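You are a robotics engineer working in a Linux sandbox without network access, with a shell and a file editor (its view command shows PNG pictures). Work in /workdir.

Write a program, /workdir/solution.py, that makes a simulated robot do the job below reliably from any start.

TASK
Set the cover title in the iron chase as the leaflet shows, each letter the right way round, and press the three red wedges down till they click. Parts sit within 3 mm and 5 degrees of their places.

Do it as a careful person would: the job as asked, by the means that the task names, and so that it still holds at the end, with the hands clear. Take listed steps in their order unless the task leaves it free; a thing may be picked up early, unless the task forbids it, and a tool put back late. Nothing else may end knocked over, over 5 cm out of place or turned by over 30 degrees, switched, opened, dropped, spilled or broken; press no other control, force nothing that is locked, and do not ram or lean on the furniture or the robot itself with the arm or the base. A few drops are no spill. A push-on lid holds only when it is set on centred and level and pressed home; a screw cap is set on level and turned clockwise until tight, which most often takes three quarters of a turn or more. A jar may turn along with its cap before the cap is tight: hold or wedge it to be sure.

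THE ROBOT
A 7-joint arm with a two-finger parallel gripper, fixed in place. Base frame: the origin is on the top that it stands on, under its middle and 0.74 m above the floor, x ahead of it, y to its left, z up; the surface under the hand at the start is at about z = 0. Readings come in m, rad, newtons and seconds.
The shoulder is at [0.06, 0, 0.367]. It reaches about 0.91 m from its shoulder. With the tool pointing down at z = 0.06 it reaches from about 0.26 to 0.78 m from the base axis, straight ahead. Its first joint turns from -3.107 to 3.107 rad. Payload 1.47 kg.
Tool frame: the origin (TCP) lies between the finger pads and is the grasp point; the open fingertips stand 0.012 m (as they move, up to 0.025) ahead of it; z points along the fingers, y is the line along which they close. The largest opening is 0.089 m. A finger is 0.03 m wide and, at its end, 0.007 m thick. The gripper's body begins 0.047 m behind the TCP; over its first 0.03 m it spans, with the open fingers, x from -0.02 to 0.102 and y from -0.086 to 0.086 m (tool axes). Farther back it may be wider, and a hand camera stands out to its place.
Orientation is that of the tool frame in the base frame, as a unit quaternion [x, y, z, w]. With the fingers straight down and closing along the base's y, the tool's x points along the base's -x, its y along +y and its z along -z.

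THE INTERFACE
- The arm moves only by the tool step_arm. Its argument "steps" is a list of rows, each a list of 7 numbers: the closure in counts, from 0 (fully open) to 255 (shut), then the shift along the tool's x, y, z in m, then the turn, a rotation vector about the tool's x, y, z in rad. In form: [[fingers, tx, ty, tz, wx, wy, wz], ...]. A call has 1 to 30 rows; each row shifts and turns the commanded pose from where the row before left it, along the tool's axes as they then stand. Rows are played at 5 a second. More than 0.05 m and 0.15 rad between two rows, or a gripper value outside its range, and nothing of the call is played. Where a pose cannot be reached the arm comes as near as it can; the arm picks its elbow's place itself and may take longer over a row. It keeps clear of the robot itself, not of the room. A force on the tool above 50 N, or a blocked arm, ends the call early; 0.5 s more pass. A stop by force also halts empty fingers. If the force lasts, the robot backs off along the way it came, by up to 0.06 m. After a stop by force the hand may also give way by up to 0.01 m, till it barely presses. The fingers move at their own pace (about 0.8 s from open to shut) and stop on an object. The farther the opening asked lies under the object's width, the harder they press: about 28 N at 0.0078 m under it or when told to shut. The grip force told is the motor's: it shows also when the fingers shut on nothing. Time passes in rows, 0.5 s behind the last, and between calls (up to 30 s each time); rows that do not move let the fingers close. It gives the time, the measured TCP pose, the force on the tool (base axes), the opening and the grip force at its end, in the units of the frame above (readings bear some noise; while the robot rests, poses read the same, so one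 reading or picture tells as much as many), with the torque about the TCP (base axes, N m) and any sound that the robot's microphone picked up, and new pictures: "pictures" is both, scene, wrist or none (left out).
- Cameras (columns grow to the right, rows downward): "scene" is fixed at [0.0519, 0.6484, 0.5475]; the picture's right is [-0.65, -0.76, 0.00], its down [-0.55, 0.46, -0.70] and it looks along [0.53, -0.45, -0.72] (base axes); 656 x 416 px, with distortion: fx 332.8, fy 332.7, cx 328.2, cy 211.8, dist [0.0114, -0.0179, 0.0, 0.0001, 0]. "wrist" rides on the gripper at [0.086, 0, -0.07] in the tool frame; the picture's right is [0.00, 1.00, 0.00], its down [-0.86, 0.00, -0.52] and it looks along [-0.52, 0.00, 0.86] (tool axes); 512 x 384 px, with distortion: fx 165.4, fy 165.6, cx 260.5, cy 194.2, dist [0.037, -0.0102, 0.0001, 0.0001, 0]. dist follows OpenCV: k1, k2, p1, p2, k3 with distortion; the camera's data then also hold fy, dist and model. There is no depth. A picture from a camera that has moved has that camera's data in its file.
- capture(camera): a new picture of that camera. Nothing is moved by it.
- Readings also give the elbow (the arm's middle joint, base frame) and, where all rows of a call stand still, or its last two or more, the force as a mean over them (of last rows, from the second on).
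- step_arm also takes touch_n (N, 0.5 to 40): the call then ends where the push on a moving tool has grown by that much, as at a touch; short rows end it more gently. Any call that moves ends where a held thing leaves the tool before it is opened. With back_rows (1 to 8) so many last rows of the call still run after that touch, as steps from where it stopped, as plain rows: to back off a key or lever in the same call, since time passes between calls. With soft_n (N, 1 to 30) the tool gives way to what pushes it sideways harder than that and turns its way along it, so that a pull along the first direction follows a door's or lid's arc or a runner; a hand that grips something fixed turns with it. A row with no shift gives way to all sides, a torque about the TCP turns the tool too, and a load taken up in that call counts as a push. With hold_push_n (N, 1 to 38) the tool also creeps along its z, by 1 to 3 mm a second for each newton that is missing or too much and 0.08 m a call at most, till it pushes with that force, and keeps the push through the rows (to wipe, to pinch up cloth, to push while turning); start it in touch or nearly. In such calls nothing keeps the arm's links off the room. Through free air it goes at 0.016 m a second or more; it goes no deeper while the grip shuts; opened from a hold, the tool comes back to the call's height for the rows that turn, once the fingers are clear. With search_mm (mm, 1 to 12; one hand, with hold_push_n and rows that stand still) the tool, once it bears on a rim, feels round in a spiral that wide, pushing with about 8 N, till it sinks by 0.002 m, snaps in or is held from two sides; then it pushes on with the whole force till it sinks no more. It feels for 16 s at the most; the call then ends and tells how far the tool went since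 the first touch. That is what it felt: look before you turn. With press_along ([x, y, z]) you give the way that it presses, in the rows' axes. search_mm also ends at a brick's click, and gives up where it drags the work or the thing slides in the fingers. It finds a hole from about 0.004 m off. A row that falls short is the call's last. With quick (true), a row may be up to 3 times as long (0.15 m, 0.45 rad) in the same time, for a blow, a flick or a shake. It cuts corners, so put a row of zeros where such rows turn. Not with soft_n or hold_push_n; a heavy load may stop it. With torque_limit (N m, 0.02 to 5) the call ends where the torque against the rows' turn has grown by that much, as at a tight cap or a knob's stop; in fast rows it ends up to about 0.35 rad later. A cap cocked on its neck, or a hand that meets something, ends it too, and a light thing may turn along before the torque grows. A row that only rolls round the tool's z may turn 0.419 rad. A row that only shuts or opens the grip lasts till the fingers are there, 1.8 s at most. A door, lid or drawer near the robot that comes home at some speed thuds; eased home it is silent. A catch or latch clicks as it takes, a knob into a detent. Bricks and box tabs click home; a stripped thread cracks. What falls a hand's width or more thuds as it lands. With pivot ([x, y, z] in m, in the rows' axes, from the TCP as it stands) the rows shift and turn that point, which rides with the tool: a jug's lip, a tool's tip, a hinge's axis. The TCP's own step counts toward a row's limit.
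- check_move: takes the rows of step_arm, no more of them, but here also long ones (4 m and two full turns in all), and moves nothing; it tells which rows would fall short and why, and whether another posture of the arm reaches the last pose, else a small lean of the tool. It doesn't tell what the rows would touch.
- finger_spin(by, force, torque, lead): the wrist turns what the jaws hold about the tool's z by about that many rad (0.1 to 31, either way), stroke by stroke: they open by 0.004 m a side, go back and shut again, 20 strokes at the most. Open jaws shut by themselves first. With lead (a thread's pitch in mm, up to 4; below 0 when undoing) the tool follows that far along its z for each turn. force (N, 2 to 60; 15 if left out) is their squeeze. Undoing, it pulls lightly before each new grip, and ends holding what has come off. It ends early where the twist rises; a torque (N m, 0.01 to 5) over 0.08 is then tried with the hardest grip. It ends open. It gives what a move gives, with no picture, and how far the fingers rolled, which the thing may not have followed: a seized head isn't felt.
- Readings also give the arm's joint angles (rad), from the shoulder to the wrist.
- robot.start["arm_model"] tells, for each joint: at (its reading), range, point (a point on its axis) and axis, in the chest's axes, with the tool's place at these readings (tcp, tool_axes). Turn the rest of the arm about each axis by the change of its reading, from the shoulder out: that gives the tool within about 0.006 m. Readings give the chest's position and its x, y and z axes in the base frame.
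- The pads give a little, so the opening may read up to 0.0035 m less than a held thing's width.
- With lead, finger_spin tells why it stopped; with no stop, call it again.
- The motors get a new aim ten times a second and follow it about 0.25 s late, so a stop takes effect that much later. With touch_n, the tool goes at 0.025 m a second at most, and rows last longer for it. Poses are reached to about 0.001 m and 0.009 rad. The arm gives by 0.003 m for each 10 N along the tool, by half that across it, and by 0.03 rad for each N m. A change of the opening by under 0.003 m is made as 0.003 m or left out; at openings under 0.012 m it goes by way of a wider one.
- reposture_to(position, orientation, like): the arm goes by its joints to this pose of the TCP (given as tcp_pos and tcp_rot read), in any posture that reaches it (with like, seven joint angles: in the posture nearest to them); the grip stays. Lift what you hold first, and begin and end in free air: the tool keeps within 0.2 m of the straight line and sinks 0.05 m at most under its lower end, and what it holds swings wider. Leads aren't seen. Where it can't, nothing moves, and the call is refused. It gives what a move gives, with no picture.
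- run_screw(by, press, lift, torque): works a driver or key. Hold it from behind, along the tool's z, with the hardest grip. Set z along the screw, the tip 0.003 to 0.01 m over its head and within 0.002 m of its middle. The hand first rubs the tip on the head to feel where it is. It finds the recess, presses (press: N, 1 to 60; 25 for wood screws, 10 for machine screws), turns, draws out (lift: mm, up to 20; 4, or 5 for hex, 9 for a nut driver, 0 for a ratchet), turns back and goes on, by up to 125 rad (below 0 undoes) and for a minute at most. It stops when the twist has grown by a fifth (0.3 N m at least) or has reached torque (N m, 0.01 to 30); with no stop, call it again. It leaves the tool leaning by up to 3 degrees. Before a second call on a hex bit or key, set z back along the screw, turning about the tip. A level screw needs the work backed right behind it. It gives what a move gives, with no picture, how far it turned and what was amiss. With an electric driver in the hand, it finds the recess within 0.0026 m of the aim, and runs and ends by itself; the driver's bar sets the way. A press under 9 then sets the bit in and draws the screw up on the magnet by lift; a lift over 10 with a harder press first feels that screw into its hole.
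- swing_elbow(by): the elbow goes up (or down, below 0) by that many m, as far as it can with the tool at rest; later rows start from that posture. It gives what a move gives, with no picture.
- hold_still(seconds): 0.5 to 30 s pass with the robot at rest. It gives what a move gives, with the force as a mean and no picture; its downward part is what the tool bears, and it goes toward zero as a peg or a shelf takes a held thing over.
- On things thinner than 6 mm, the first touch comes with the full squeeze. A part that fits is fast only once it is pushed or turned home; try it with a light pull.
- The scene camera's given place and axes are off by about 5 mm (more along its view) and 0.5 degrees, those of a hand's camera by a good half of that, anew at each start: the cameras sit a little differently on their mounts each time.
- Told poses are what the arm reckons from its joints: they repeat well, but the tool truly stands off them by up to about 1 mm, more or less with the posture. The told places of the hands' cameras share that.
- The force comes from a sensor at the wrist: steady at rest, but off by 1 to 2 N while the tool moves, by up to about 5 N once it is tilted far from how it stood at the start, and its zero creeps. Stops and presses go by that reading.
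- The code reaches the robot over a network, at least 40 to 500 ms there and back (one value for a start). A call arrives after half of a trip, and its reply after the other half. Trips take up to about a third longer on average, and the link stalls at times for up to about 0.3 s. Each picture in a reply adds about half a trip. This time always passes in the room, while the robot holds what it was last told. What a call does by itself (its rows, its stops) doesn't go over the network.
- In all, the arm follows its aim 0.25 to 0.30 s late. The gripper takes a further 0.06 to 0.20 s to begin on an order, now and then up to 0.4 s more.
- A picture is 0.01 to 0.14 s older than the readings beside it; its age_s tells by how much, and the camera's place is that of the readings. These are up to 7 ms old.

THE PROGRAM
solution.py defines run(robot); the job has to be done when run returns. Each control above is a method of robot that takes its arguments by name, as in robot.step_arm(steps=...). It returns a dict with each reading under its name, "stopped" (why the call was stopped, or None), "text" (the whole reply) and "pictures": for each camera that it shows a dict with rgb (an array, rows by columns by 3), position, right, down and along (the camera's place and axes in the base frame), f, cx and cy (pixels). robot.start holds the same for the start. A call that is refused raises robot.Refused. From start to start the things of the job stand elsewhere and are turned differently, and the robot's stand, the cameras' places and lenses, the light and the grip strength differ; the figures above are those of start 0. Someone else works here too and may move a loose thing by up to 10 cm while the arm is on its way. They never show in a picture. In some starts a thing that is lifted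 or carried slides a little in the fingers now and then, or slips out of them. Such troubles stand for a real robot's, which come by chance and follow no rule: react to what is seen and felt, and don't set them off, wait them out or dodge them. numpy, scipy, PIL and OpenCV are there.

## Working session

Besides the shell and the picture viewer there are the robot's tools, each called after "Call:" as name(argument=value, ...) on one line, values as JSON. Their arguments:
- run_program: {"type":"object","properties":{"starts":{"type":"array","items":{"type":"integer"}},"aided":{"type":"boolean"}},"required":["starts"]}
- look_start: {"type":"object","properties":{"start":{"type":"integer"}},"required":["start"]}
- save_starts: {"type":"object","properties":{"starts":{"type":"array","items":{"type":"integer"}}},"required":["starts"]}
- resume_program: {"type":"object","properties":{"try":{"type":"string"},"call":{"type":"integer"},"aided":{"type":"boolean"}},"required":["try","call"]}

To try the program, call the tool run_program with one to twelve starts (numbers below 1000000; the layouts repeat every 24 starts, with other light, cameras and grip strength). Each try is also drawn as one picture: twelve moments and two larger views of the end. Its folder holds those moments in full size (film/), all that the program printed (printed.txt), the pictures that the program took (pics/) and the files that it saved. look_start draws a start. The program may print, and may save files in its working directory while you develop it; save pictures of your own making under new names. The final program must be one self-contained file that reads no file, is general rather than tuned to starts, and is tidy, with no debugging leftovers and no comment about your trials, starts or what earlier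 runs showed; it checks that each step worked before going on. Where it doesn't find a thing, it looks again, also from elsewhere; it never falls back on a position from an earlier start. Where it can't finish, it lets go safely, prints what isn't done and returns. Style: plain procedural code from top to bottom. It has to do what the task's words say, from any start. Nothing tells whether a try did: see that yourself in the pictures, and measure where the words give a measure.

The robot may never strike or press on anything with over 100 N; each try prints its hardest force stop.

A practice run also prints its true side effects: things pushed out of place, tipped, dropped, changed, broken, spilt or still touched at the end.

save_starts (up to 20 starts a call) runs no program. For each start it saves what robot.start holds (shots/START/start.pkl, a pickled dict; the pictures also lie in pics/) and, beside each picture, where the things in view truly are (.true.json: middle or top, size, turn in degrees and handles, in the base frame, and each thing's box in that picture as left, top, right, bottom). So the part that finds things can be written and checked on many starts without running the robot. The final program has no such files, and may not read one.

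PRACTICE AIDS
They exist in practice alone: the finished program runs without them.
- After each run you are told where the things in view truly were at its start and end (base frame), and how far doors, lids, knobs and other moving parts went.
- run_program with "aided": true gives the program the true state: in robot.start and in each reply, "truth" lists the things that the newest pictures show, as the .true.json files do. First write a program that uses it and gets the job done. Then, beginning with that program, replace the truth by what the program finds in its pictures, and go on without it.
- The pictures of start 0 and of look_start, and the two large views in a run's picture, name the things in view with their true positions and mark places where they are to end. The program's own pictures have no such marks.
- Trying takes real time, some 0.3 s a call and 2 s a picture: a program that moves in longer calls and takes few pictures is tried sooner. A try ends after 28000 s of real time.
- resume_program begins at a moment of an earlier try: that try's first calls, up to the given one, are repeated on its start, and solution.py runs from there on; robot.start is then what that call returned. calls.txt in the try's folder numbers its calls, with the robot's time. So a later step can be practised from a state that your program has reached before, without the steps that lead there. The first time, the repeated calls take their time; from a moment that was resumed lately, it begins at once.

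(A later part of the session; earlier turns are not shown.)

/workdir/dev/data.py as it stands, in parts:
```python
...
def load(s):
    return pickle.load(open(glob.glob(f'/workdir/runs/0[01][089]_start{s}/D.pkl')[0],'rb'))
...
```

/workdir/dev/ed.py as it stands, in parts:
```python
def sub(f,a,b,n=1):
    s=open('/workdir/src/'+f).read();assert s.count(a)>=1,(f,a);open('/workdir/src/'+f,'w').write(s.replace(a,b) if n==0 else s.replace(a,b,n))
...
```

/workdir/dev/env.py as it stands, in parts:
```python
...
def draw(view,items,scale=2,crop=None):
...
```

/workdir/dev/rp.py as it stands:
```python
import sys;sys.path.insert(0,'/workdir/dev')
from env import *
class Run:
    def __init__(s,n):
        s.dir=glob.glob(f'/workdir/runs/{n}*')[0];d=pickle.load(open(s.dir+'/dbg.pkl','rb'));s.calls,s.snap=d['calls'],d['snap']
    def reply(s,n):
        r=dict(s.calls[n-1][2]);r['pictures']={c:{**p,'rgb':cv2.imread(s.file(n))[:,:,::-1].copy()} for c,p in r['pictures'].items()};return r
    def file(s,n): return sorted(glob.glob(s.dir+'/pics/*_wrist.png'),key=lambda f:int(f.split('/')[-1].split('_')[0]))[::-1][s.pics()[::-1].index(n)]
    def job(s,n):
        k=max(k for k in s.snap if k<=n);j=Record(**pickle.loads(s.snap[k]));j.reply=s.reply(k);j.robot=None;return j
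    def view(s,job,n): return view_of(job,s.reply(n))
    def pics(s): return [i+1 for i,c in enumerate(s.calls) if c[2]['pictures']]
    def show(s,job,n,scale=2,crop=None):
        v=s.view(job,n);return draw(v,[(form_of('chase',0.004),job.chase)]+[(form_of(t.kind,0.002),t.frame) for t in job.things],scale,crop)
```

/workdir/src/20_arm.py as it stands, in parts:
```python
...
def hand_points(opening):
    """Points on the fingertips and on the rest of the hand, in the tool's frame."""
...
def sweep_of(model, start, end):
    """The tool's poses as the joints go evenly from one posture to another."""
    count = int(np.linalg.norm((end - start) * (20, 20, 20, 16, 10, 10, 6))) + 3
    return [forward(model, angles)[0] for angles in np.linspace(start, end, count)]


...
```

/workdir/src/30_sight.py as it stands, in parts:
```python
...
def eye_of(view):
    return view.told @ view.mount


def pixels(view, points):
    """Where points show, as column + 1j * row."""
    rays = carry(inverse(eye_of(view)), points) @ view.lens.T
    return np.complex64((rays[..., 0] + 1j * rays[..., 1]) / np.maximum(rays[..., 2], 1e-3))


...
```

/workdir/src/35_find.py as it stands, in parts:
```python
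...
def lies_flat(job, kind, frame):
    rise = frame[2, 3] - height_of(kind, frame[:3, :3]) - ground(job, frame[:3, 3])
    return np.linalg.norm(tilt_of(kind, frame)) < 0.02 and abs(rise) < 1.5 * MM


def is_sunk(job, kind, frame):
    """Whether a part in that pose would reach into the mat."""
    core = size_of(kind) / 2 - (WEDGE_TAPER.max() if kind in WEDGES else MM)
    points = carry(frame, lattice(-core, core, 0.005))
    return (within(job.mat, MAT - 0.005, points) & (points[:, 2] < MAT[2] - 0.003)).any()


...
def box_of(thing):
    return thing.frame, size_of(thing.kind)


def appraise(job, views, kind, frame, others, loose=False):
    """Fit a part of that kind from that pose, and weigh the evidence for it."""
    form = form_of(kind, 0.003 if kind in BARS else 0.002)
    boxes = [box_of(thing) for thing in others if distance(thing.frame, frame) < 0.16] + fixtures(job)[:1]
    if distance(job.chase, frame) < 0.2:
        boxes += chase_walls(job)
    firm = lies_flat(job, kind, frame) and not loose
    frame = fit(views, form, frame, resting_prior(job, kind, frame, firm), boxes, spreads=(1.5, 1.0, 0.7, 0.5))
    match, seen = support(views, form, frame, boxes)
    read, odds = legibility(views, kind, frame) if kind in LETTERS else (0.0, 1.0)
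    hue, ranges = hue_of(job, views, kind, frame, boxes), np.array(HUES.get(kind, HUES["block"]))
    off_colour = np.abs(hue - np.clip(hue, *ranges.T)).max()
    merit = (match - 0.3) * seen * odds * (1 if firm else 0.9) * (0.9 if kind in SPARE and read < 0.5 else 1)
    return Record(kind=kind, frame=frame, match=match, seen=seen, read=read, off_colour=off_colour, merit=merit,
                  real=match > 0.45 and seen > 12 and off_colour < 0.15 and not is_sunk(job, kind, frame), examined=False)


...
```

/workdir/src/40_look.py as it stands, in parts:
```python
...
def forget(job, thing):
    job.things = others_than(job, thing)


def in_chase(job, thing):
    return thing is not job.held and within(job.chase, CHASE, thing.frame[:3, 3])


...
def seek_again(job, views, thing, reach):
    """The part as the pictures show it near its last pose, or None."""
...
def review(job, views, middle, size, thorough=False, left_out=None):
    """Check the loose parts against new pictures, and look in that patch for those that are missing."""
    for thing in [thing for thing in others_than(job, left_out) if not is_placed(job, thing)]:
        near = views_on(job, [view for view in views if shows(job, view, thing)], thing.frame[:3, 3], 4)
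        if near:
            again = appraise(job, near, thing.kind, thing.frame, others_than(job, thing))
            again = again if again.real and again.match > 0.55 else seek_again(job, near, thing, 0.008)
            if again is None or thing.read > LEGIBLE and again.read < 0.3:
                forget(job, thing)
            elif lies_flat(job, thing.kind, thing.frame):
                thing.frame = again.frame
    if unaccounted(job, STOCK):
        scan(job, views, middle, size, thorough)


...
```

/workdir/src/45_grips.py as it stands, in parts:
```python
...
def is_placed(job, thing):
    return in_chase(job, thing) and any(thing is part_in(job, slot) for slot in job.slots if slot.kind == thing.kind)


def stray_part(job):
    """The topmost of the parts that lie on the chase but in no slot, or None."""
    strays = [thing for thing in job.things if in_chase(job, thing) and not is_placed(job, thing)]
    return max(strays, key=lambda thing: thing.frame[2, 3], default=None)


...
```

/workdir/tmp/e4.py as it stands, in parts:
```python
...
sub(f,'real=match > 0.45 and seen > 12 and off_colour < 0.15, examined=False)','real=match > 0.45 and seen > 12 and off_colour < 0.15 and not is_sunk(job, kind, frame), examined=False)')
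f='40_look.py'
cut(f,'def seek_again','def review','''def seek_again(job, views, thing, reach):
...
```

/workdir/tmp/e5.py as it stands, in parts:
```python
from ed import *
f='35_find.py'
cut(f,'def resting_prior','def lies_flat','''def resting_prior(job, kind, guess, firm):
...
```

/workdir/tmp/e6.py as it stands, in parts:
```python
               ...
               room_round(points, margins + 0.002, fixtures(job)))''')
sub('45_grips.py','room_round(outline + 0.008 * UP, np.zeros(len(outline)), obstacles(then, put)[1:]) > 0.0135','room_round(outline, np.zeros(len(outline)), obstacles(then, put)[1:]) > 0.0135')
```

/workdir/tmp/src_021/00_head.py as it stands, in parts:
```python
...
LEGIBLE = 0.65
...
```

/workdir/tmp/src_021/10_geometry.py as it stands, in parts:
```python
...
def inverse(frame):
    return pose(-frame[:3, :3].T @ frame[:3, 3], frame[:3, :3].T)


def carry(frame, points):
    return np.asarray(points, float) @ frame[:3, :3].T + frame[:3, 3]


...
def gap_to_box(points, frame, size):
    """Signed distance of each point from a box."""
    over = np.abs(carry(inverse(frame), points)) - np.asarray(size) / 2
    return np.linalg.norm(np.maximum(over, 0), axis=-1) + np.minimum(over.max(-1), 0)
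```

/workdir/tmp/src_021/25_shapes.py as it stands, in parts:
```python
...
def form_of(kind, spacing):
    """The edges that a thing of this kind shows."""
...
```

View /workdir/tmp/a.png

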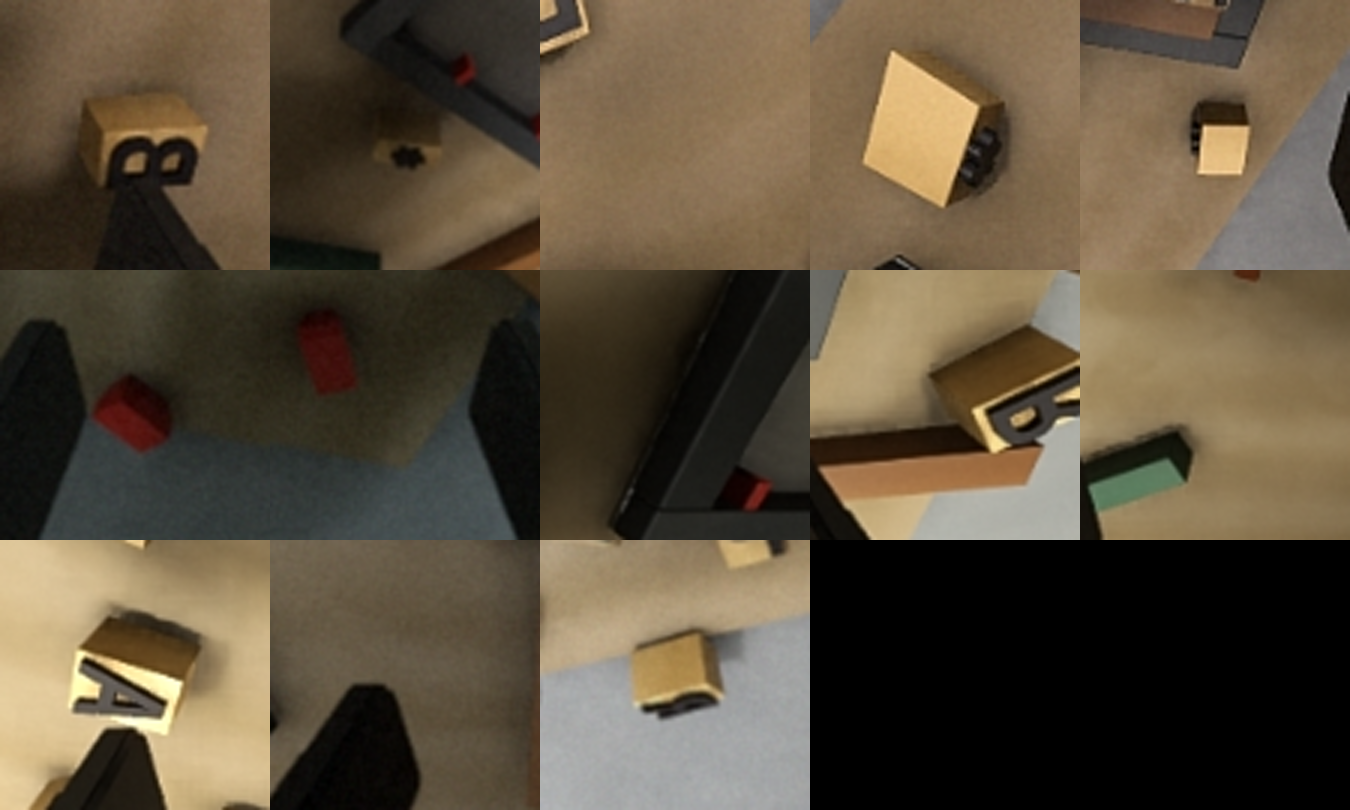

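```bash
cd /workdir; sed -n 1,135p runs/026_start187/log.txt | grep -v "refresh\|chase \[\|in hand\|! step_arm stopped\|lowered\|took" | cut -c1-170; cat dev/drop.py
```

```text
   0    0.0 survey
  30   63.2  scan for  found
  30   63.2  identify [short wedge [ -30.9 -471.3   16.0] m0.82 r0.00]
  38   97.7   forget [short wedge [ -30.9 -471.3   16.0] m0.82 r0.00]
  38   97.7  identify [short wedge [  10.1 -316.0   15.9] m0.82 r0.00]
  46  117.9   forget [short wedge [  10.1 -316.0   15.9] m0.82 r0.00]
  46  117.9  identify [long wedge [   4.2 -216.5   15.9] m0.83 r0.00]
  54  138.5   forget [long wedge [   4.2 -216.5   15.9] m0.83 r0.00]
  54  138.5 mount [-0.3  2.6  3.2] [-0.1  0.1  0.1] missing [] 23
  54  138.5 advance <long bar>
  54  138.5  inspect [long bar [  22.2 -466.8   15.0] m0.80 r0.00]
  56  142.2  set_in [long bar [  21.8 -467.7   14.9] m0.80 r0.00] <long bar>
  64  162.2   DROP [long bar [ 370.2 -337.9   71.9] up[0.2 0.0 1.0] m0.80 r0.00] over chase
  66  166.4   TROUBLE in set_in : let fall on purpose
  66  166.4 recover
  66  166.4  free_hand
  67  166.4     . hold_still [-0.78, 0.45, 0.0, 2.17, -0.22, 0.63, -0.69]
  67  167.8   forget [long bar [ 371.3 -337.3   72.9] up[0.2 0.0 1.0] m0.80 r0.00]
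  67  167.8  look_round
  73  179.6   form  (0)
  73  179.6   scan for ['long bar', 'long bar'] found [long bar [ 368.5 -347.7   22.8] up[-0.1  1.0 -0.1] m0.84 r0.00]
  73  179.6   scan_chase 0s found
  73  179.6 advance <long bar>
  73  179.6  inspect [long bar [ 368.5 -347.7   22.8] up[-0.1  1.0 -0.1] m0.84 r0.00]
  77  186.0  stage [long bar [ 368.7 -347.8   22.9] up[-0.1  1.0 -0.1] m0.84 r0.00] <long bar>
  83  207.9   put_down
  92  226.8 advance <long bar>
  92  226.8  inspect [long bar [ -89.9 -417.6   15.0] m0.81 r0.00]
  94  232.0  set_in [long bar [ -90.3 -417.4   15.0] m0.81 r0.00] <long bar>
 107  262.9  push [long bar [ 355.9 -332.0   18.0] m0.81 r0.00] <long bar>
 112  280.2    pushed to [ 1.2  0.7 -0.0] force [-0.1 -1.0 -0.1]
 114  283.5   form  (1)
 114  283.5    -> miss [ 1.3  0.2 -0.0] 0.1 deg things 23
 114  283.5 advance <N>
 114  283.5  inspect [N [ 576.6 -385.4   17.7] m0.68 r0.83]
 118  289.9  set_in [N [ 576.8 -385.1   17.4] m0.68 r0.86] <N>
 131  321.5  push [N [ 411.1 -317.4   20.5] m0.68 r0.87] <N>
 136  337.5    pushed to [0.6 0.7 0.0] force [ 0.2 -1.4 -0.2]
 138  341.4   form  (2)
 138  341.4    -> miss [ 1.3  0.2 -0.1] 0.3 deg things 23
 138  341.4 advance <E>
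 138  341.4  inspect [E [ 658.3 -404.0   17.4] m0.70 r0.88]
 141  346.7  stage [E [ 657.5 -404.1   17.4] m0.70 r0.88] <E>
 147  363.8   put_down
 153  379.3 advance <E>
 153  379.3  identify [E [ 219.5 -439.8   17.5] m0.70 r0.00]
 161  400.0   forget [E [ 219.5 -439.8   17.5] m0.70 r0.00]
 161  400.0  inspect [E [ 219.2 -439.0   18.2] m0.69 r0.71]
 163  404.5  set_in [E [ 219.1 -439.0   17.4] m0.69 r0.91] <E>
 176  436.7  push [E [ 391.1 -316.6   20.5] m0.69 r0.87] <E>
 181  453.0    pushed to [0.7 1.1 0.0] force [-0.0 -1.9 -0.6]
 183  456.6   form  (3)
 183  456.6    -> miss [ 0.7 -0.0 -0.1] 0.2 deg things 23
 183  456.6 advance <D>
 183  456.6  inspect [D [ 560.9 -319.0   17.4] m0.71 r0.89]
 186  461.5   forget [long bar [ 489.1 -288.9   70.3] up[-1.0 -0.0  0.0] m0.84 r0.00]
 186  461.5   scan for ['long bar', 'long bar'] found
 186  461.5  set_in [D [ 561.0 -319.2   17.5] m0.71 r0.93] <D>
 193  480.7   DROP [D [ 382.5 -322.8   70.2] up[ 0.2 -0.3  0.9] m0.71 r0.93] over chase
 195  484.4   TROUBLE in set_in : let fall on purpose
 195  484.4 recover
 195  484.4  free_hand
 196  484.4     . hold_still [-0.8, 0.57, -0.01, 1.94, 0.06, 0.95, -0.9]
 196  485.8   forget [D [ 382.9 -323.0   70.1] up[ 0.2 -0.3  0.9] m0.71 r0.93]
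 196  485.8  look_round
 202  498.0   form lo[0.6 0.3 0.1] N[0.3 0.2 0.3] E[0.4 0.1 0.0] (3)
 202  498.0   scan for ['D', 'D', 'long bar', 'long bar'] found [long bar [ 486.6 -207.1   13.5] up[-0.0  1.0 -0.0] m0.79 r0.00] [D [ 356.4 -308.2   19.6] up[ 1.0 -0.0  0
 202  498.0   scan_chase 0s found
 202  498.0   identify [D [ 356.4 -308.2   19.6] up[ 1.0 -0.0  0.0] m0.79 r0.00]
 210  516.6    forget [D [ 356.4 -308.2   19.6] up[ 1.0 -0.0  0.0] m0.79 r0.00]
 212  529.0 advance <D>
 212  529.0  inspect [D [ 356.4 -308.1   19.5] up[-1.0 -0.0  0.0] m0.72 r0.53]
 214  536.2   forget [R [ 457.1 -174.9   17.5] m0.67 r0.81]
 214  536.2   scan for ['R', 'R'] found
 214  536.2  stage [D [ 356.6 -308.2   19.5] up[-1.0  0.0 -0.0] m0.72 r0.00] <D>
 220  554.2   put_down
 225  566.4 advance <D>
 225  566.4  identify [D [ 220.4 -439.7   16.5] up[-1.0  0.0 -0.0] m0.72 r0.00]
# practice only: open the fingers on purpose over chosen places, to exercise the recovery code
_travel0, _DROPPED, _RNG = travel, set(), [None]
_wrap('scan_chase', quiet=True, before=lambda job, *a: (len(job.things), time.process_time()), after=lambda o, b, job, *a: _log('scan_chase %.0fs found' % (time.process_time() - b[1]), *[_desc(t) for t in job.things[b[0]:]]))
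def travel(job, goal, opening=None, picture=False):
    if _RNG[0] is None: _RNG[0] = np.random.default_rng(int(abs(job.robot.start['pictures']['scene']['position'][0]) * 1e6))
    rng = _RNG[0]
    i = next((i for i, s in enumerate(job.slots) if not is_set(job, s)), None) if job.held is not None else None
    if i is not None and i not in _DROPPED and distance(goal, job.chase) < 0.13:
        _DROPPED.add(i)
        if rng.random() < DROP_RATE:
            u = 1.0 if rng.random() < OVER_CHASE else rng.uniform(0, 0.5)
            p = job.aim[:3, 3] * (1 - u) + goal[:3, 3] * u + rng.normal(0, 0.02, 3); p[2] = 0.095
            tilt = rng.uniform(0, 0.4) * np.cross(UP, turn((0, 0, bearing(p)))[:, 0]) + rng.normal(0, 0.15, 3)
            there = pose(p, turn(tilt) @ (goal if u > 0.5 else job.aim)[:3, :3])
            if posture(job.model, there) is not None and clearance(job, there, 0.05, obstacles(job), load_of(job)) > 0.01:
                _travel0(job, there)
                _log('DROP', _desc(job.held), 'over chase' if u == 1 else '')
                set_fingers(job, job.reply['opening'] + 0.012); set_fingers(job, 0.0)
                raise Trouble('let fall on purpose')
    return _travel0(job, goal, opening, picture)
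DROP_RATE, OVER_CHASE = 0.3, 0.4
```

```bash
cd /workdir; export OMP_NUM_THREADS=1 OPENBLAS_NUM_THREADS=1; ls runs/026_start187 runs/026_start187/film; ls shots/19/pics; python - <<'E'
import json,glob
for f in glob.glob('shots/19/pics/*scene.true.json'):
    d=json.load(open(f))
    d=d if isinstance(d,list) else d.get('things',d)
    for t in d: 
        if 'bar' in t['name'] or 'strip' in t['name']: print(t)
E
cat > tmp/f2.py <<'E'
import sys;sys.path.insert(0,'/workdir/dev')
from rp import *
R=Run('026_start187')
job=R.job(54)
t=[t for t in job.things if t.kind=='long bar' and t.frame[2,3]>0.05][0]
ims=[]
for n in R.pics():
    if n>190: break
    v=R.view(job,n);p=pixels(v,t.frame[:3,3][None])[0]
    if 20<p.real<490 and 10<p.imag<300 and carry(inverse(eye_of(v)),t.frame[:3,3])[2]>0.03:
        im=draw(v,[(form_of('long bar',0.01),t.frame)],1)
        im=cv2.resize(im,None,fx=0.62,fy=0.62);cv2.putText(im,str(n),(5,20),0,0.7,(255,255,0),2);ims.append(im)
print(len(ims))
ims=ims[:4]+ims[4:][::max(1,(len(ims)-4)//16)][:20]
while len(ims)%4: ims.append(ims[0]*0)
cv2.imwrite('tmp/a.png',np.vstack([np.hstack(ims[i:i+4]) for i in range(0,len(ims),4)])[:,:,::-1])
E
python tmp/f2.py
```

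```text
runs/026_start187:
calls.txt
dbg.pkl
film
film.png
log.txt
pics
printed.txt
solution.py

runs/026_start187/film:
00_0s.png
01_45s.png
02_125s.png
03_205s.png
04_321s.png
05_497s.png
06_776s.png
07_957s.png
08_1179s.png
09_1451s.png
10_1792s.png
11_2176s.png
000_scene.json
000_scene.png
000_scene.true.json
000_wrist.json
000_wrist.png
000_wrist.true.json
{'name': 'long bar', 'centre': [-0.09, -0.418, 0.015], 'size': [0.129, 0.015, 0.018], 'yaw': 108.0, 'tilt': 0, 'foot_top_z': [0.006, 0.024], 'box': [468, 230, 494, 253]}
{'name': 'long bar', 'centre': [0.022, -0.468, 0.015], 'size': [0.129, 0.015, 0.018], 'yaw': 88.0, 'tilt': 0, 'foot_top_z': [0.006, 0.024], 'box': [435, 223, 452, 247]}Traceback (most recent call last):
  File "/workdir/tmp/f2.py", line 5, in <module>
    t=[t for t in job.things if t.kind=='long bar' and t.frame[2,3]>0.05][0]
      ~~~~~~~~~~~~~~~~~~~~~~~~~~~~~~~~~~~~~~~~~~~~~~~~~~~~~~~~~~~~~~~~~~~^^^
IndexError: list index out of range
```

View /workdir/tmp/a.png

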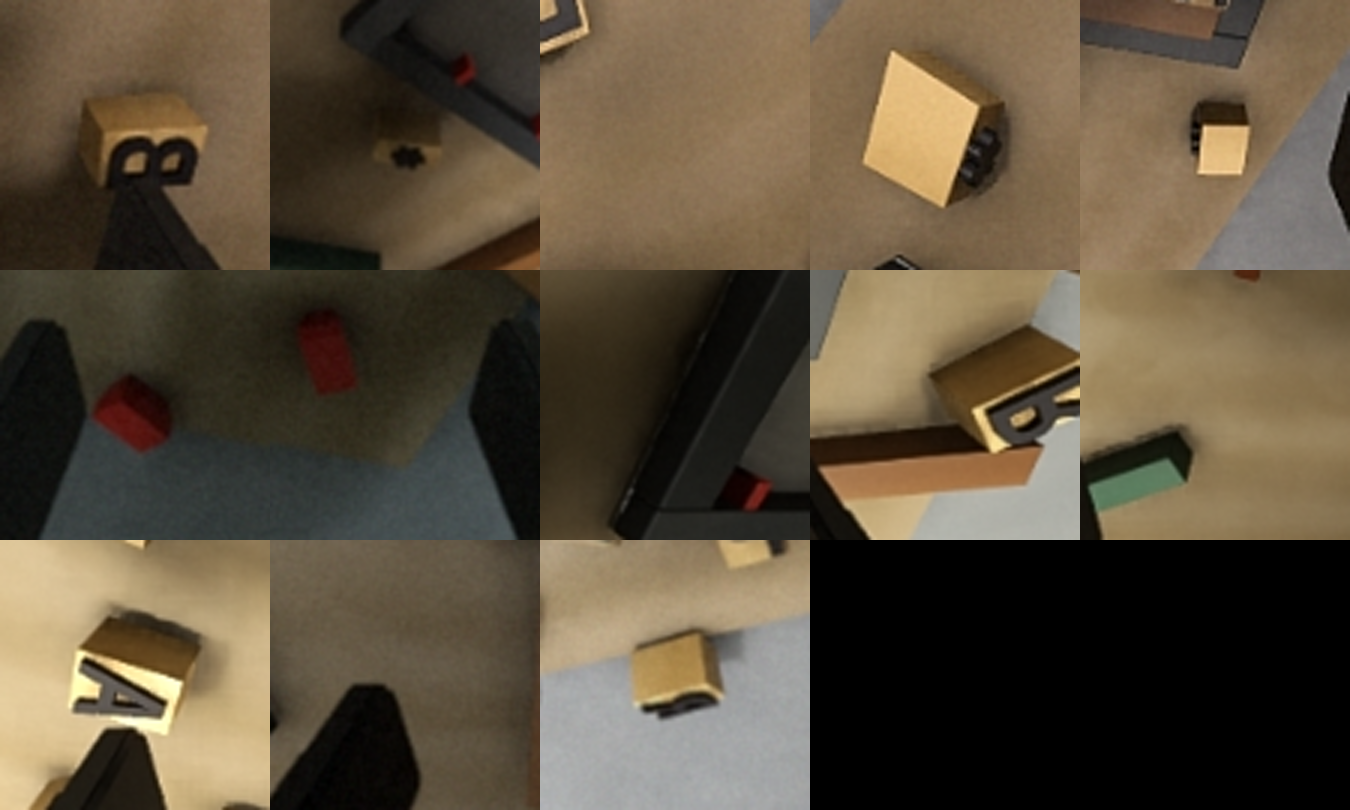

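```bash
cd /workdir; export OMP_NUM_THREADS=1 OPENBLAS_NUM_THREADS=1; sed -i 's/job=R.job(54)/job=R.job(92)/; s/if n>190: break/if n<84 or n>190: continue/' tmp/f2.py; python tmp/f2.py; sed -n '/^  83 /,/^  94 /p' runs/026_start187/log.txt | cut -c1-200
```

```text
8
  83  207.9    took: opening 18.1 width 18.0 q [-0.6  0.8 -0.0  1.6 -0.3  1.2 -0.4]
  83  207.9   put_down
  89  217.5    in hand [-0.9 -0.2 -0.6] [0.6 0.4 0.6]
  90  217.5       ! step_arm stopped in row 19: the force on the tool changed by as much as was asked; the commanded po  [-0.3  0.1 -0.2]
  90  222.5    lowered: off [-0.1 -0.5  0.5] [-0.1 -0.1  0.3] q [-0.9  0.4  0.0  2.3  1.7  0.8 -2.6]
  92  226.8 advance <long bar>
  92  226.8  inspect [long bar [ -89.9 -417.6   15.0] m0.81 r0.00]
  94  232.0   refresh [-0.3 -0.4 -0.0] [ 0.0 -0.0  0.1]
```

View /workdir/tmp/a.png

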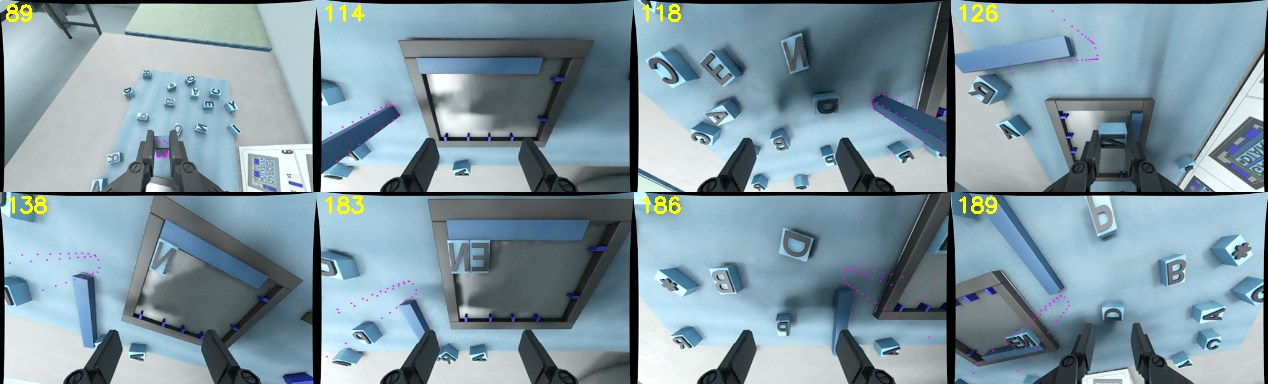

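```bash
cd /workdir; export OMP_NUM_THREADS=1 OPENBLAS_NUM_THREADS=1; cat > tmp/f3.py <<'E'
import sys;sys.path.insert(0,'/workdir/dev')
from rp import *
R=Run(sys.argv[1]);a,b=int(sys.argv[2]),int(sys.argv[3])
job=R.job(a)
t=[t for t in job.things if t.frame[2,3]>0.05][0]
print(t.kind,t.frame[:3,3])
for n in range(a,b+1):
    name,k,out=R.calls[n-1];prev=R.calls[n-2][2]
    path=sweep_of(job.model,np.array(prev['joint angles']),np.array(out['joint angles']))
    gaps=[]
    for f in path:
        P=np.concatenate(hand_points(round(out['opening'],3)));g=gap_to_box(carry(f,P),*box_of(t));gaps.append((g.min(),P[g.argmin()]))
    g=min(gaps,key=lambda x:x[0])
    print(n,name,'%.1f'%out['time_s'],np.array(out['tcp_pos'])*1e3,np.array(out['joint angles']),'gap %.0f'%(g[0]*1e3),g[1]*1e3,np.array(out['contact_force']),out.get('heard'))
E
python tmp/f3.py 026_start187 115 130; python tmp/f3.py 026_start188 250 262
```

```text
long bar [ 0.49 -0.29  0.07]
115 reposture_to 285.5 [ 416.3 -330.7  129.5] [-0.69  0.38 -0.05  2.18  0.04  0.58  0.89] gap 14 [-15.  -86.5 -43.2] [ 0.1  0.  -0.4] None
116 reposture_to 287.4 [ 609.6 -319.   129. ] [-0.52  0.8  -0.01  1.47  0.01  0.88  1.43] gap 9 [-15.    51.5   -3.06] [0.  0.5 0.2] None
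117 reposture_to 288.7 [ 609.5 -307.4   79.5] [-0.5   0.87 -0.02  1.49  0.02  0.78  1.44] gap 27 [ 15.   86.5 -43.2] [-0.1  0.3  0.4] None
118 step_arm 289.9 [ 608.9 -306.9   79.1] [-0.5   0.87 -0.02  1.5   0.02  0.77  1.44] gap 27 [ 15.   86.5 -43.2] [-0.1 -0.1 -0.2] None
119 step_arm 292.2 [ 608.9 -306.9   79.1] [-0.5   0.87 -0.02  1.5   0.02  0.77  1.44] gap 47 [ 15.    63.5  -54.08] [ 0.1 -0.2 -0.2] None
120 reposture_to 295.6 [ 569.7 -384.5   82. ] [-0.65  0.89  0.    1.44  0.    0.81 -0.55] gap 43 [-15.    63.5  -54.08] [ 0.3  0.  -0.1] None
121 step_arm 296.8 [ 569.8 -384.3   81.9] [-0.65  0.89  0.    1.44  0.    0.81 -0.55] gap 63 [-22. -55. -42.] [ 0.1  0.2 -0.2] None
122 step_arm 300.8 [ 570.7 -384.7   42.3] [-0.65  0.98  0.    1.41  0.    0.75 -0.55] gap 56 [-38. -45. -85.] [ 0.3  0.2 -0.3] None
123 step_arm 302.5 [ 570.7 -384.6   42.4] [-0.64  0.98  0.    1.41  0.    0.75 -0.55] gap 56 [-38. -45. -85.] [0.2 0.5 0. ] None
124 step_arm 305.0 [ 569.7 -384.    81.6] [-0.64  0.89 -0.    1.44  0.    0.81 -0.55] gap 56 [-38. -45. -85.] [ 0.2  0.1 -0.3] None
125 reposture_to 307.2 [ 401.5 -317.4   82.2] [-0.76  0.46  0.01  2.25 -0.01  0.44 -0.75] gap -4 [ 92.25 -25.   -47.  ] [-0.4 -0.2  0. ] None
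126 step_arm 308.3 [ 401.8 -317.6   81.9] [-0.76  0.46  0.01  2.25 -0.01  0.44 -0.74] gap -4 [ 92.25 -25.   -47.  ] [-0.1  0.1  0.1] None
127 step_arm 313.2 [ 400.9 -317.8   45.7] [-0.76  0.56  0.01  2.24 -0.01  0.34 -0.74] gap -4 [ 92.25 -25.   -78.5 ] [-0.1  0.1  0.5] None
128 step_arm 316.0 [ 405.3 -317.5   45.5] [-0.75  0.56  0.01  2.23 -0.01  0.34 -0.73] gap -4 [ 81.5 -25.  -47. ] [-0.8  0.2  0.2] None
129 step_arm 317.6 [ 404.3 -317.4   45.4] [-0.75  0.56  0.01  2.23 -0.01  0.34 -0.74] gap -4 [ 81.5 -25.  -47. ] [ 0.1  0.4 -0.1] None
130 step_arm 319.3 [ 404.3 -317.4   45.4] [-0.75  0.56  0.01  2.23 -0.01  0.34 -0.74] gap -4 [ 81.5 -25.  -47. ] [-0.2  0.2 -0.1] NoneTraceback (most recent call last):
  File "/workdir/tmp/f3.py", line 5, in <module>
    t=[t for t in job.things if t.frame[2,3]>0.05][0]
      ~~~~~~~~~~~~~~~~~~~~~~~~~~~~~~~~~~~~~~~~~~~~^^^
IndexError: list index out of range
```

```bash
cd /workdir; export OMP_NUM_THREADS=1 OPENBLAS_NUM_THREADS=1; sed -n '/^ 23[0-9] /,/^ 27[0-9] /p' runs/026_start188/log.txt | cut -c1-180 | head -50
```

```text
 230  501.4   refresh [ 0.6  1.5 -0.6] [ 7.0 -0.1 -1.8]
 230  501.4   forget [side bar [383.9  29.6  14.9] m0.78 r0.00]
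 230  501.4   scan for ['side bar'] found [side bar [399.3 101.7  14.8] m0.77 r0.00]
 230  501.4  stage [thin strip [507.3 -46.4   5.7] up[-0.0  1.0 -0.1] m0.86 r0.00] <thin strip>
 233  507.6    refresh [-0.5 -1.0  0.3] [-0.9  0.1  1.2]
 236  511.5    refresh [ 0.0 -0.4  0.1] [-0.7 -0.0  0.0]
 239  519.7    took: opening 17.9 width 18.0 q [-0.1  0.5  0.0  2.2 -0.0  0.6 -1.4]
 239  519.7   put_down
 242  525.6    in hand [-0.6 -0.1  0.5] [-0.3  0.6 -0.3]
 243  525.6       ! step_arm stopped in row 20: the force on the tool changed by as much as was asked; the commanded po  [-0.3  0.3  0.1]
 243  530.3    lowered: off [ 0.7 -0.3  0.5] [ 0.1 -0.2  0.1] q [ 0.6  0.6  0.0  2.2 -0.0  0.4 -0.9]
 245  534.2 advance <thin strip>
 245  534.2  inspect [thin strip [439.7 288.4  10.0] up[-0.0  1.0  0.0] m0.86 r0.00]
 247  537.1   chase [0.2 0.6 0.0] [0.0 0.0 0.2] match 0.74
 247  537.1   refresh [-0.2  0.0 -0.3] [ 0.0 -0.3 -0.0]
 247  537.1  stage [thin strip [439.4 288.2  10.0] up[-0.0  1.0 -0.0] m0.86 r0.00] <thin strip>
 250  543.0    refresh [-0.0  0.0  0.1] [-0.0  0.1  0.0]
 253  550.6    took: opening 17.9 width 18.0 q [ 0.4  0.4  0.1  2.4  1.3  0.5 -2.4]
 253  550.6   put_down
 257  557.5    in hand [ 1.0 -0.1  1.1] [-0.1  0.8 -0.0]
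 258  557.5       ! step_arm stopped in row 24: the force on the tool changed by as much as was asked; the commanded po  [-0.4  0.1  0.6]
 258  563.0    lowered: off [-0.2 -0.5  0.2] [0.2 0.1 0.1] q [ 1.0  1.1 -0.0  1.1 -0.5  1.8 -0.5]
 260  566.8 advance <thin strip>
 260  566.8  inspect [thin strip [439.4 289.4  70.3] up[-1.0 -0.0  0.0] m0.86 r0.00]
 262  570.7   chase [ 0.4 -0.4  0.0] [-0.0  0.0 -0.5] match 0.77
 262  570.7    forget [thin strip [439.4 289.4  70.3] up[-1.0 -0.0  0.0] m0.86 r0.00]
 262  570.7    TROUBLE in refresh : the thin strip is not where it was
 262  570.7 recover
 262  570.7  free_hand
 263  570.7     . hold_still [0.52, 0.04, -0.03, 2.34, 0.0, 0.76, -1.1]
 263  572.1  look_round
 269  580.6    chase [-0.5  0.6  0.0] [-0.0 -0.0  0.4] match 0.75
 269  580.6   form lo[ 1.3 -0.3  0.3] E[-0.1 -0.1  1.3] D[ 0.1 -0.4  1.9] R[ 0.3 -0.5  1.2] A[ 0.6 -0.8  1.1] G[ 1.7 -0.8  1.4] (6)
 269  580.6   scan for ['thin strip'] found [thin strip [482.2 223.5   9.9] up[-0.0  1.0 -0.1] m0.83 r0.00]
 269  580.6   scan_chase 0s found
 269  580.6 advance <thin strip>
 269  580.6  inspect [thin strip [482.2 223.5   9.9] up[-0.0  1.0 -0.1] m0.83 r0.00]
 274  589.0   refresh [-0.2  0.4 -0.4] [ 2.3 -0.0 -0.1]
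```

```bash
cd /workdir; export OMP_NUM_THREADS=1 OPENBLAS_NUM_THREADS=1; sed -i 's/job=R.job(a)/job=R.job(int(sys.argv[4]))/' tmp/f3.py; python tmp/f3.py 026_start188 258 264 260; python - <<'E'
import sys;sys.path.insert(0,'/workdir/dev')
from rp import *
R=Run('026_start188')
for n in (259,260): print(np.round(R.calls[n-1][1]['steps'],4))
E
```

```text
thin strip [0.44 0.29 0.07]
258 step_arm 563.0 [438.9 318.7 129.5] [ 0.98  1.09 -0.01  1.13 -0.54  1.84 -0.5 ] gap -0 [-15.    -9.    21.17] [-0.4  0.1  0.6] None
259 step_arm 564.4 [438.9 318.7 129.5] [ 0.98  1.09 -0.01  1.13 -0.54  1.84 -0.5 ] gap 7 [-15.   -16.    20.75] [-0.5  0.1 -0.2] None
260 step_arm 566.8 [439.4 318.8 186.2] [ 0.99  0.99 -0.01  1.15 -0.55  1.91 -0.55] gap 7 [-15.   -16.    20.75] [-0.4 -0.1 -0.3] None
261 reposture_to 569.1 [441.1 204.  214.6] [ 0.52  0.04 -0.03  2.34  0.    0.75 -1.1 ] gap 24 [15.   16.   24.47] [-0.8  0.5 -0.4] None
262 step_arm 570.7 [441.5 204.2 215. ] [ 0.52  0.04 -0.03  2.34  0.    0.76 -1.1 ] gap 102 [ 15.  -44.5  11.8] [-0.6  0.4 -0.5] None
263 hold_still 572.1 [441.5 204.2 215. ] [ 0.52  0.04 -0.03  2.34  0.    0.76 -1.1 ] gap 102 [ 15.  -44.5  11.8] [-0.4  0.5 -0.3] None
264 reposture_to 573.3 [440.5 219.6 119.7] [ 0.53  0.29 -0.    2.36  0.    0.49 -1.07] gap 32 [ 70.75   5.   -47.  ] [-0.6  0.1 -0.4] None
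[[163.23   0.     0.     0.     0.     0.     0.  ]
 [163.23   0.     0.     0.     0.     0.     0.  ]]
[[163.23  -0.01   0.    -0.     0.    -0.     0.  ]
 [163.23  -0.01   0.    -0.     0.    -0.     0.  ]
 [163.23  -0.01   0.    -0.     0.    -0.     0.  ]
 [163.23  -0.01   0.    -0.     0.    -0.     0.  ]
 [163.23  -0.01   0.    -0.     0.    -0.     0.  ]
 [163.23   0.     0.     0.     0.     0.     0.  ]
 [163.23  -0.01  -0.    -0.01   0.     0.     0.  ]
 [163.23  -0.01  -0.    -0.01   0.     0.     0.  ]
 [163.23   0.     0.     0.     0.     0.     0.  ]]
```

```bash
cd /workdir; export OMP_NUM_THREADS=1 OPENBLAS_NUM_THREADS=1; PYTHONPATH=dev python - <<'E'
from ed import *
sub('35_find.py','''    return Record(kind=kind, frame=frame, match=match, seen=seen, read=read, off_colour=off_colour, merit=merit,
                  real=match > 0.45 and seen > 12 and off_colour < 0.15 and not is_sunk(job, kind, frame), examined=False)''',
'''    real = match > 0.45 and seen > 12 and off_colour < 0.15 and not is_sunk(job, kind, frame)
    return Record(kind=kind, frame=frame, match=match, read=read, odds=odds, off_colour=off_colour, merit=merit,
                  real=real, examined=False)''')
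sub('40_look.py','''            again = again if again.real and again.match > 0.55 else seek_again(job, near, thing, 0.008)
            if again is None or thing.read > LEGIBLE and again.read < 0.3:
                forget(job, thing)
            elif lies_flat(job, thing.kind, thing.frame):
''','''            if not (again.real and again.match > 0.55):
                again = seek_again(job, near, thing, 0.008) or again
            if again.match < 0.38 or again.off_colour > 0.15 or thing.read > LEGIBLE and again.odds < 0.6:
                forget(job, thing)
            elif again.real and lies_flat(job, thing.kind, thing.frame):
''')
sub('45_grips.py','''    """The topmost of the parts that lie on the chase but in no slot, or None."""
    strays = [thing for thing in job.things if in_chase(job, thing) and not is_placed(job, thing)]
''','''    """The topmost of the parts that are in the way, since they stand on end or lie on the chase in no slot; or None."""
    strays = [thing for thing in job.things if thing.frame[2, 3] > 0.045 or in_chase(job, thing) and not is_placed(job, thing)]
''')
E
grep -n "\.seen" src/*.py dev/dbg.py | head; awk 'length>120{c++} length>130{d++} END{print c,d}' src/*.py; awk '{ if (length>m) m=length } END{print m}' src/*.py; cat dev/sum.sh
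```

```text
dev/dbg.py:35:            if not getattr(e, 'seen', 0): e.seen = 1; _log('TROUBLE in', name, ':', e); _TR.append(str(e))
32 4
137
#!/bin/bash
# dev/sum.sh RUNPREFIX : troubles of each try
for d in /workdir/runs/$1*; do b=$(basename $d); echo "== $b: $(head -c 300 $d/printed.txt | tr '\n' ' ')"; /workdir/dev/lg.sh $b | grep -E "TROUBLE|forget|found \[|reach|blocked|Error|UNSEEN|OUT|missing \['|left the" | sed 's/TROUBLE in/T/' | cut -c1-${3:-120} | head -${2:-8}; done
```

```bash
cd /workdir; awk 'length>120{print FILENAME":"FNR": "$0}' src/*.py
```

```text
src/00_head.py:45: RIBS = ((-0.071, -0.0538), (-0.0338, -0.0538), (0.0006, -0.0538), (0.0375, -0.0538), (0.0772, -0.0182), (0.0772, 0.0364))
src/00_head.py:57:               "-3.3,12.3 -6.5,10.6 -9.2,6.5 -5.3,4.8 -2.8,7.7 0,8.7 3,7.5 5,4 5.6,0 5,-4 3,-7.5 0,-8.7 -2.8,-7.7 -5.5,-4.4"),
src/00_head.py:73:               "-1.8,-7.2 0,-8.7 1.8,-7.2 2.3,-4.9 5.2,-5.5 6.7,-4.2 6.3,-2.2 4.5,0 6.3,2.2 6.7,4.2 5.2,5.5 2.3,4.9 1.8,7.2"),
src/30_sight.py:135:             change = np.linalg.solve(weighted @ slopes + firmness, weighted @ (chance @ offsets / total) + firmness @ wish)
src/30_sight.py:184:     grid = np.stack(np.meshgrid(*(np.arange(-half + 0.75 * MM, half - 0.5 * MM, 0.5 * MM) for half in size[:2] / 2)), -1)
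src/30_sight.py:192:     """How well the block's face reads as that letter, and the odds that this gives it: even, if no view shows the face."""
src/35_find.py:136:     return np.array([pose((*spot[:2], floor_height(job) + level + height_of(kind, turned)), turned) for turned, level in turns])
src/35_find.py:176:     return np.median(np.concatenate([sample(view.chroma, pixels(view, points))[sample(view.free, pixels(view, points)) > 0.9]
src/35_find.py:194:     scores = np.array([cv2.filter2D(np.float32(cue), -1, outline_filter(np.array(size), yaw, CELL, 0.012)) for yaw in yaws])
src/35_find.py:315:     spots = [spot for spot in middle + np.array(list(product(ticks, ticks, [0]))) if within(job.chase, CHASE + 0.05, spot)]
src/35_find.py:318:         found = [recognise(job, views_on(job, views, spot, 4), upright([kind]) + lying([kind]), spot, yaws, 0.012, fallen_poses)
src/40_look.py:57:     for reach, step, swerves in ((0.02, 0.002, np.arange(-0.15, 0.16, 0.03)), (0.12, 0.003, np.arange(-0.8, 0.81, 0.04))):
src/40_look.py:72:     return np.linalg.norm(eye - middle) < min(0.26, (eye - middle)[2] / 0.6) and share > (0.7 if thing.kind in BARS else 0.95)
src/40_look.py:206:     views = look(job, [(spot, 0.19, 0.07)] + [(spot, 0.17, 0.02, bearing(spot) + swerve, 0.1) for swerve in (1.2, -1.2)])
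src/45_grips.py:41:     angle = min(np.linalg.norm(turn_vector(frame[:3, :3] @ same @ slot.place[:3, :3].T)) for same in likenesses(thing.kind))
src/45_grips.py:63:     strays = [thing for thing in job.things if thing.frame[2, 3] > 0.045 or in_chase(job, thing) and not is_placed(job, thing)]
src/45_grips.py:76:         shared = min((own @ across).max(), (corners @ across).max()) - max((own @ across).min(), (corners @ across).min())
src/45_grips.py:114:                           back=[leg(path[3], step=0.006, rest=0), leg(path[4], step=0.01, rest=0), leg(path[5], step=0.015)])
src/45_grips.py:129:         seat = pose(slot.offset * np.eye(3)[1 - slot.across] + (size[2] / 2 - slot.depth + less + tip_length(size[slot.across])) * UP,
src/45_grips.py:203:         if size_of(kind)[across] > 0.06 or max(abs(now[across]), abs(up[across])) > 0.1 or now @ up < (0.9 if roll else -0.5) \
src/45_grips.py:218:                       for hold, cost in holds_with(thing, across, np.c_[np.cross(closing, fingers), closing, fingers], axes, laid)]
src/45_grips.py:223:     """Roomy spots on the mat, the best first: where the arm is at its ease, then farther out, where the hand can lean."""
src/45_grips.py:254:     swerves = sorted(np.arange(0, 2 * np.pi, np.pi / 6), key=lambda swerve: abs(wrap(swerve)) + abs(wrap(heading + swerve)))
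src/45_grips.py:304:     ways = [turn((0, 0, angle))[:, 0] * length for angle in np.arange(0, 2 * np.pi, np.pi / 8) for length in (0.02, 0.04, 0.06)]
src/45_grips.py:305:     ways = [way for way in ways if min(room(outline + way * t) for t in np.linspace(0, 1, 7)) > min(room(outline), 0.003) - MM]
src/45_grips.py:308:         put = Record(kind=thing.kind, frame=pose((*(middle + way)[:2], ground(job, middle + way) + height_of(thing.kind, level)), level))
src/45_grips.py:328:     for height, gap, aside, sign in product((0.004, 0.014), (0.003, 0.0015), (0, 0.002, -0.002, 0.005, -0.005), (1, -1)):
src/50_hand.py:92:     return lambda frame: (np.r_[expected[:3, 3] - frame[:3, 3], turn_vector(expected[:3, :3] @ frame[:3, :3].T)], firmness)
src/50_hand.py:236:     tool = next((tool for tool in tools if posture(job.model, tool) is not None and clearance(job, tool, 0) > 2 * MM), None)
src/60_run.py:26:     return min(parts, default=None, key=lambda thing: (is_unread(job, thing), turns_to_go(thing), distance(thing.frame, job.chase)))
src/60_run.py:94:         wedge = next((slot for slot in job.slots if slot.kind in WEDGES and not slot.clicked and slot.presses < 3), None)
src/60_run.py:124:             yield f"{name_of(slot.kind)} is off by {np.linalg.norm(miss) / MM:.1f} mm and {np.degrees(angle):.0f} degrees"
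```

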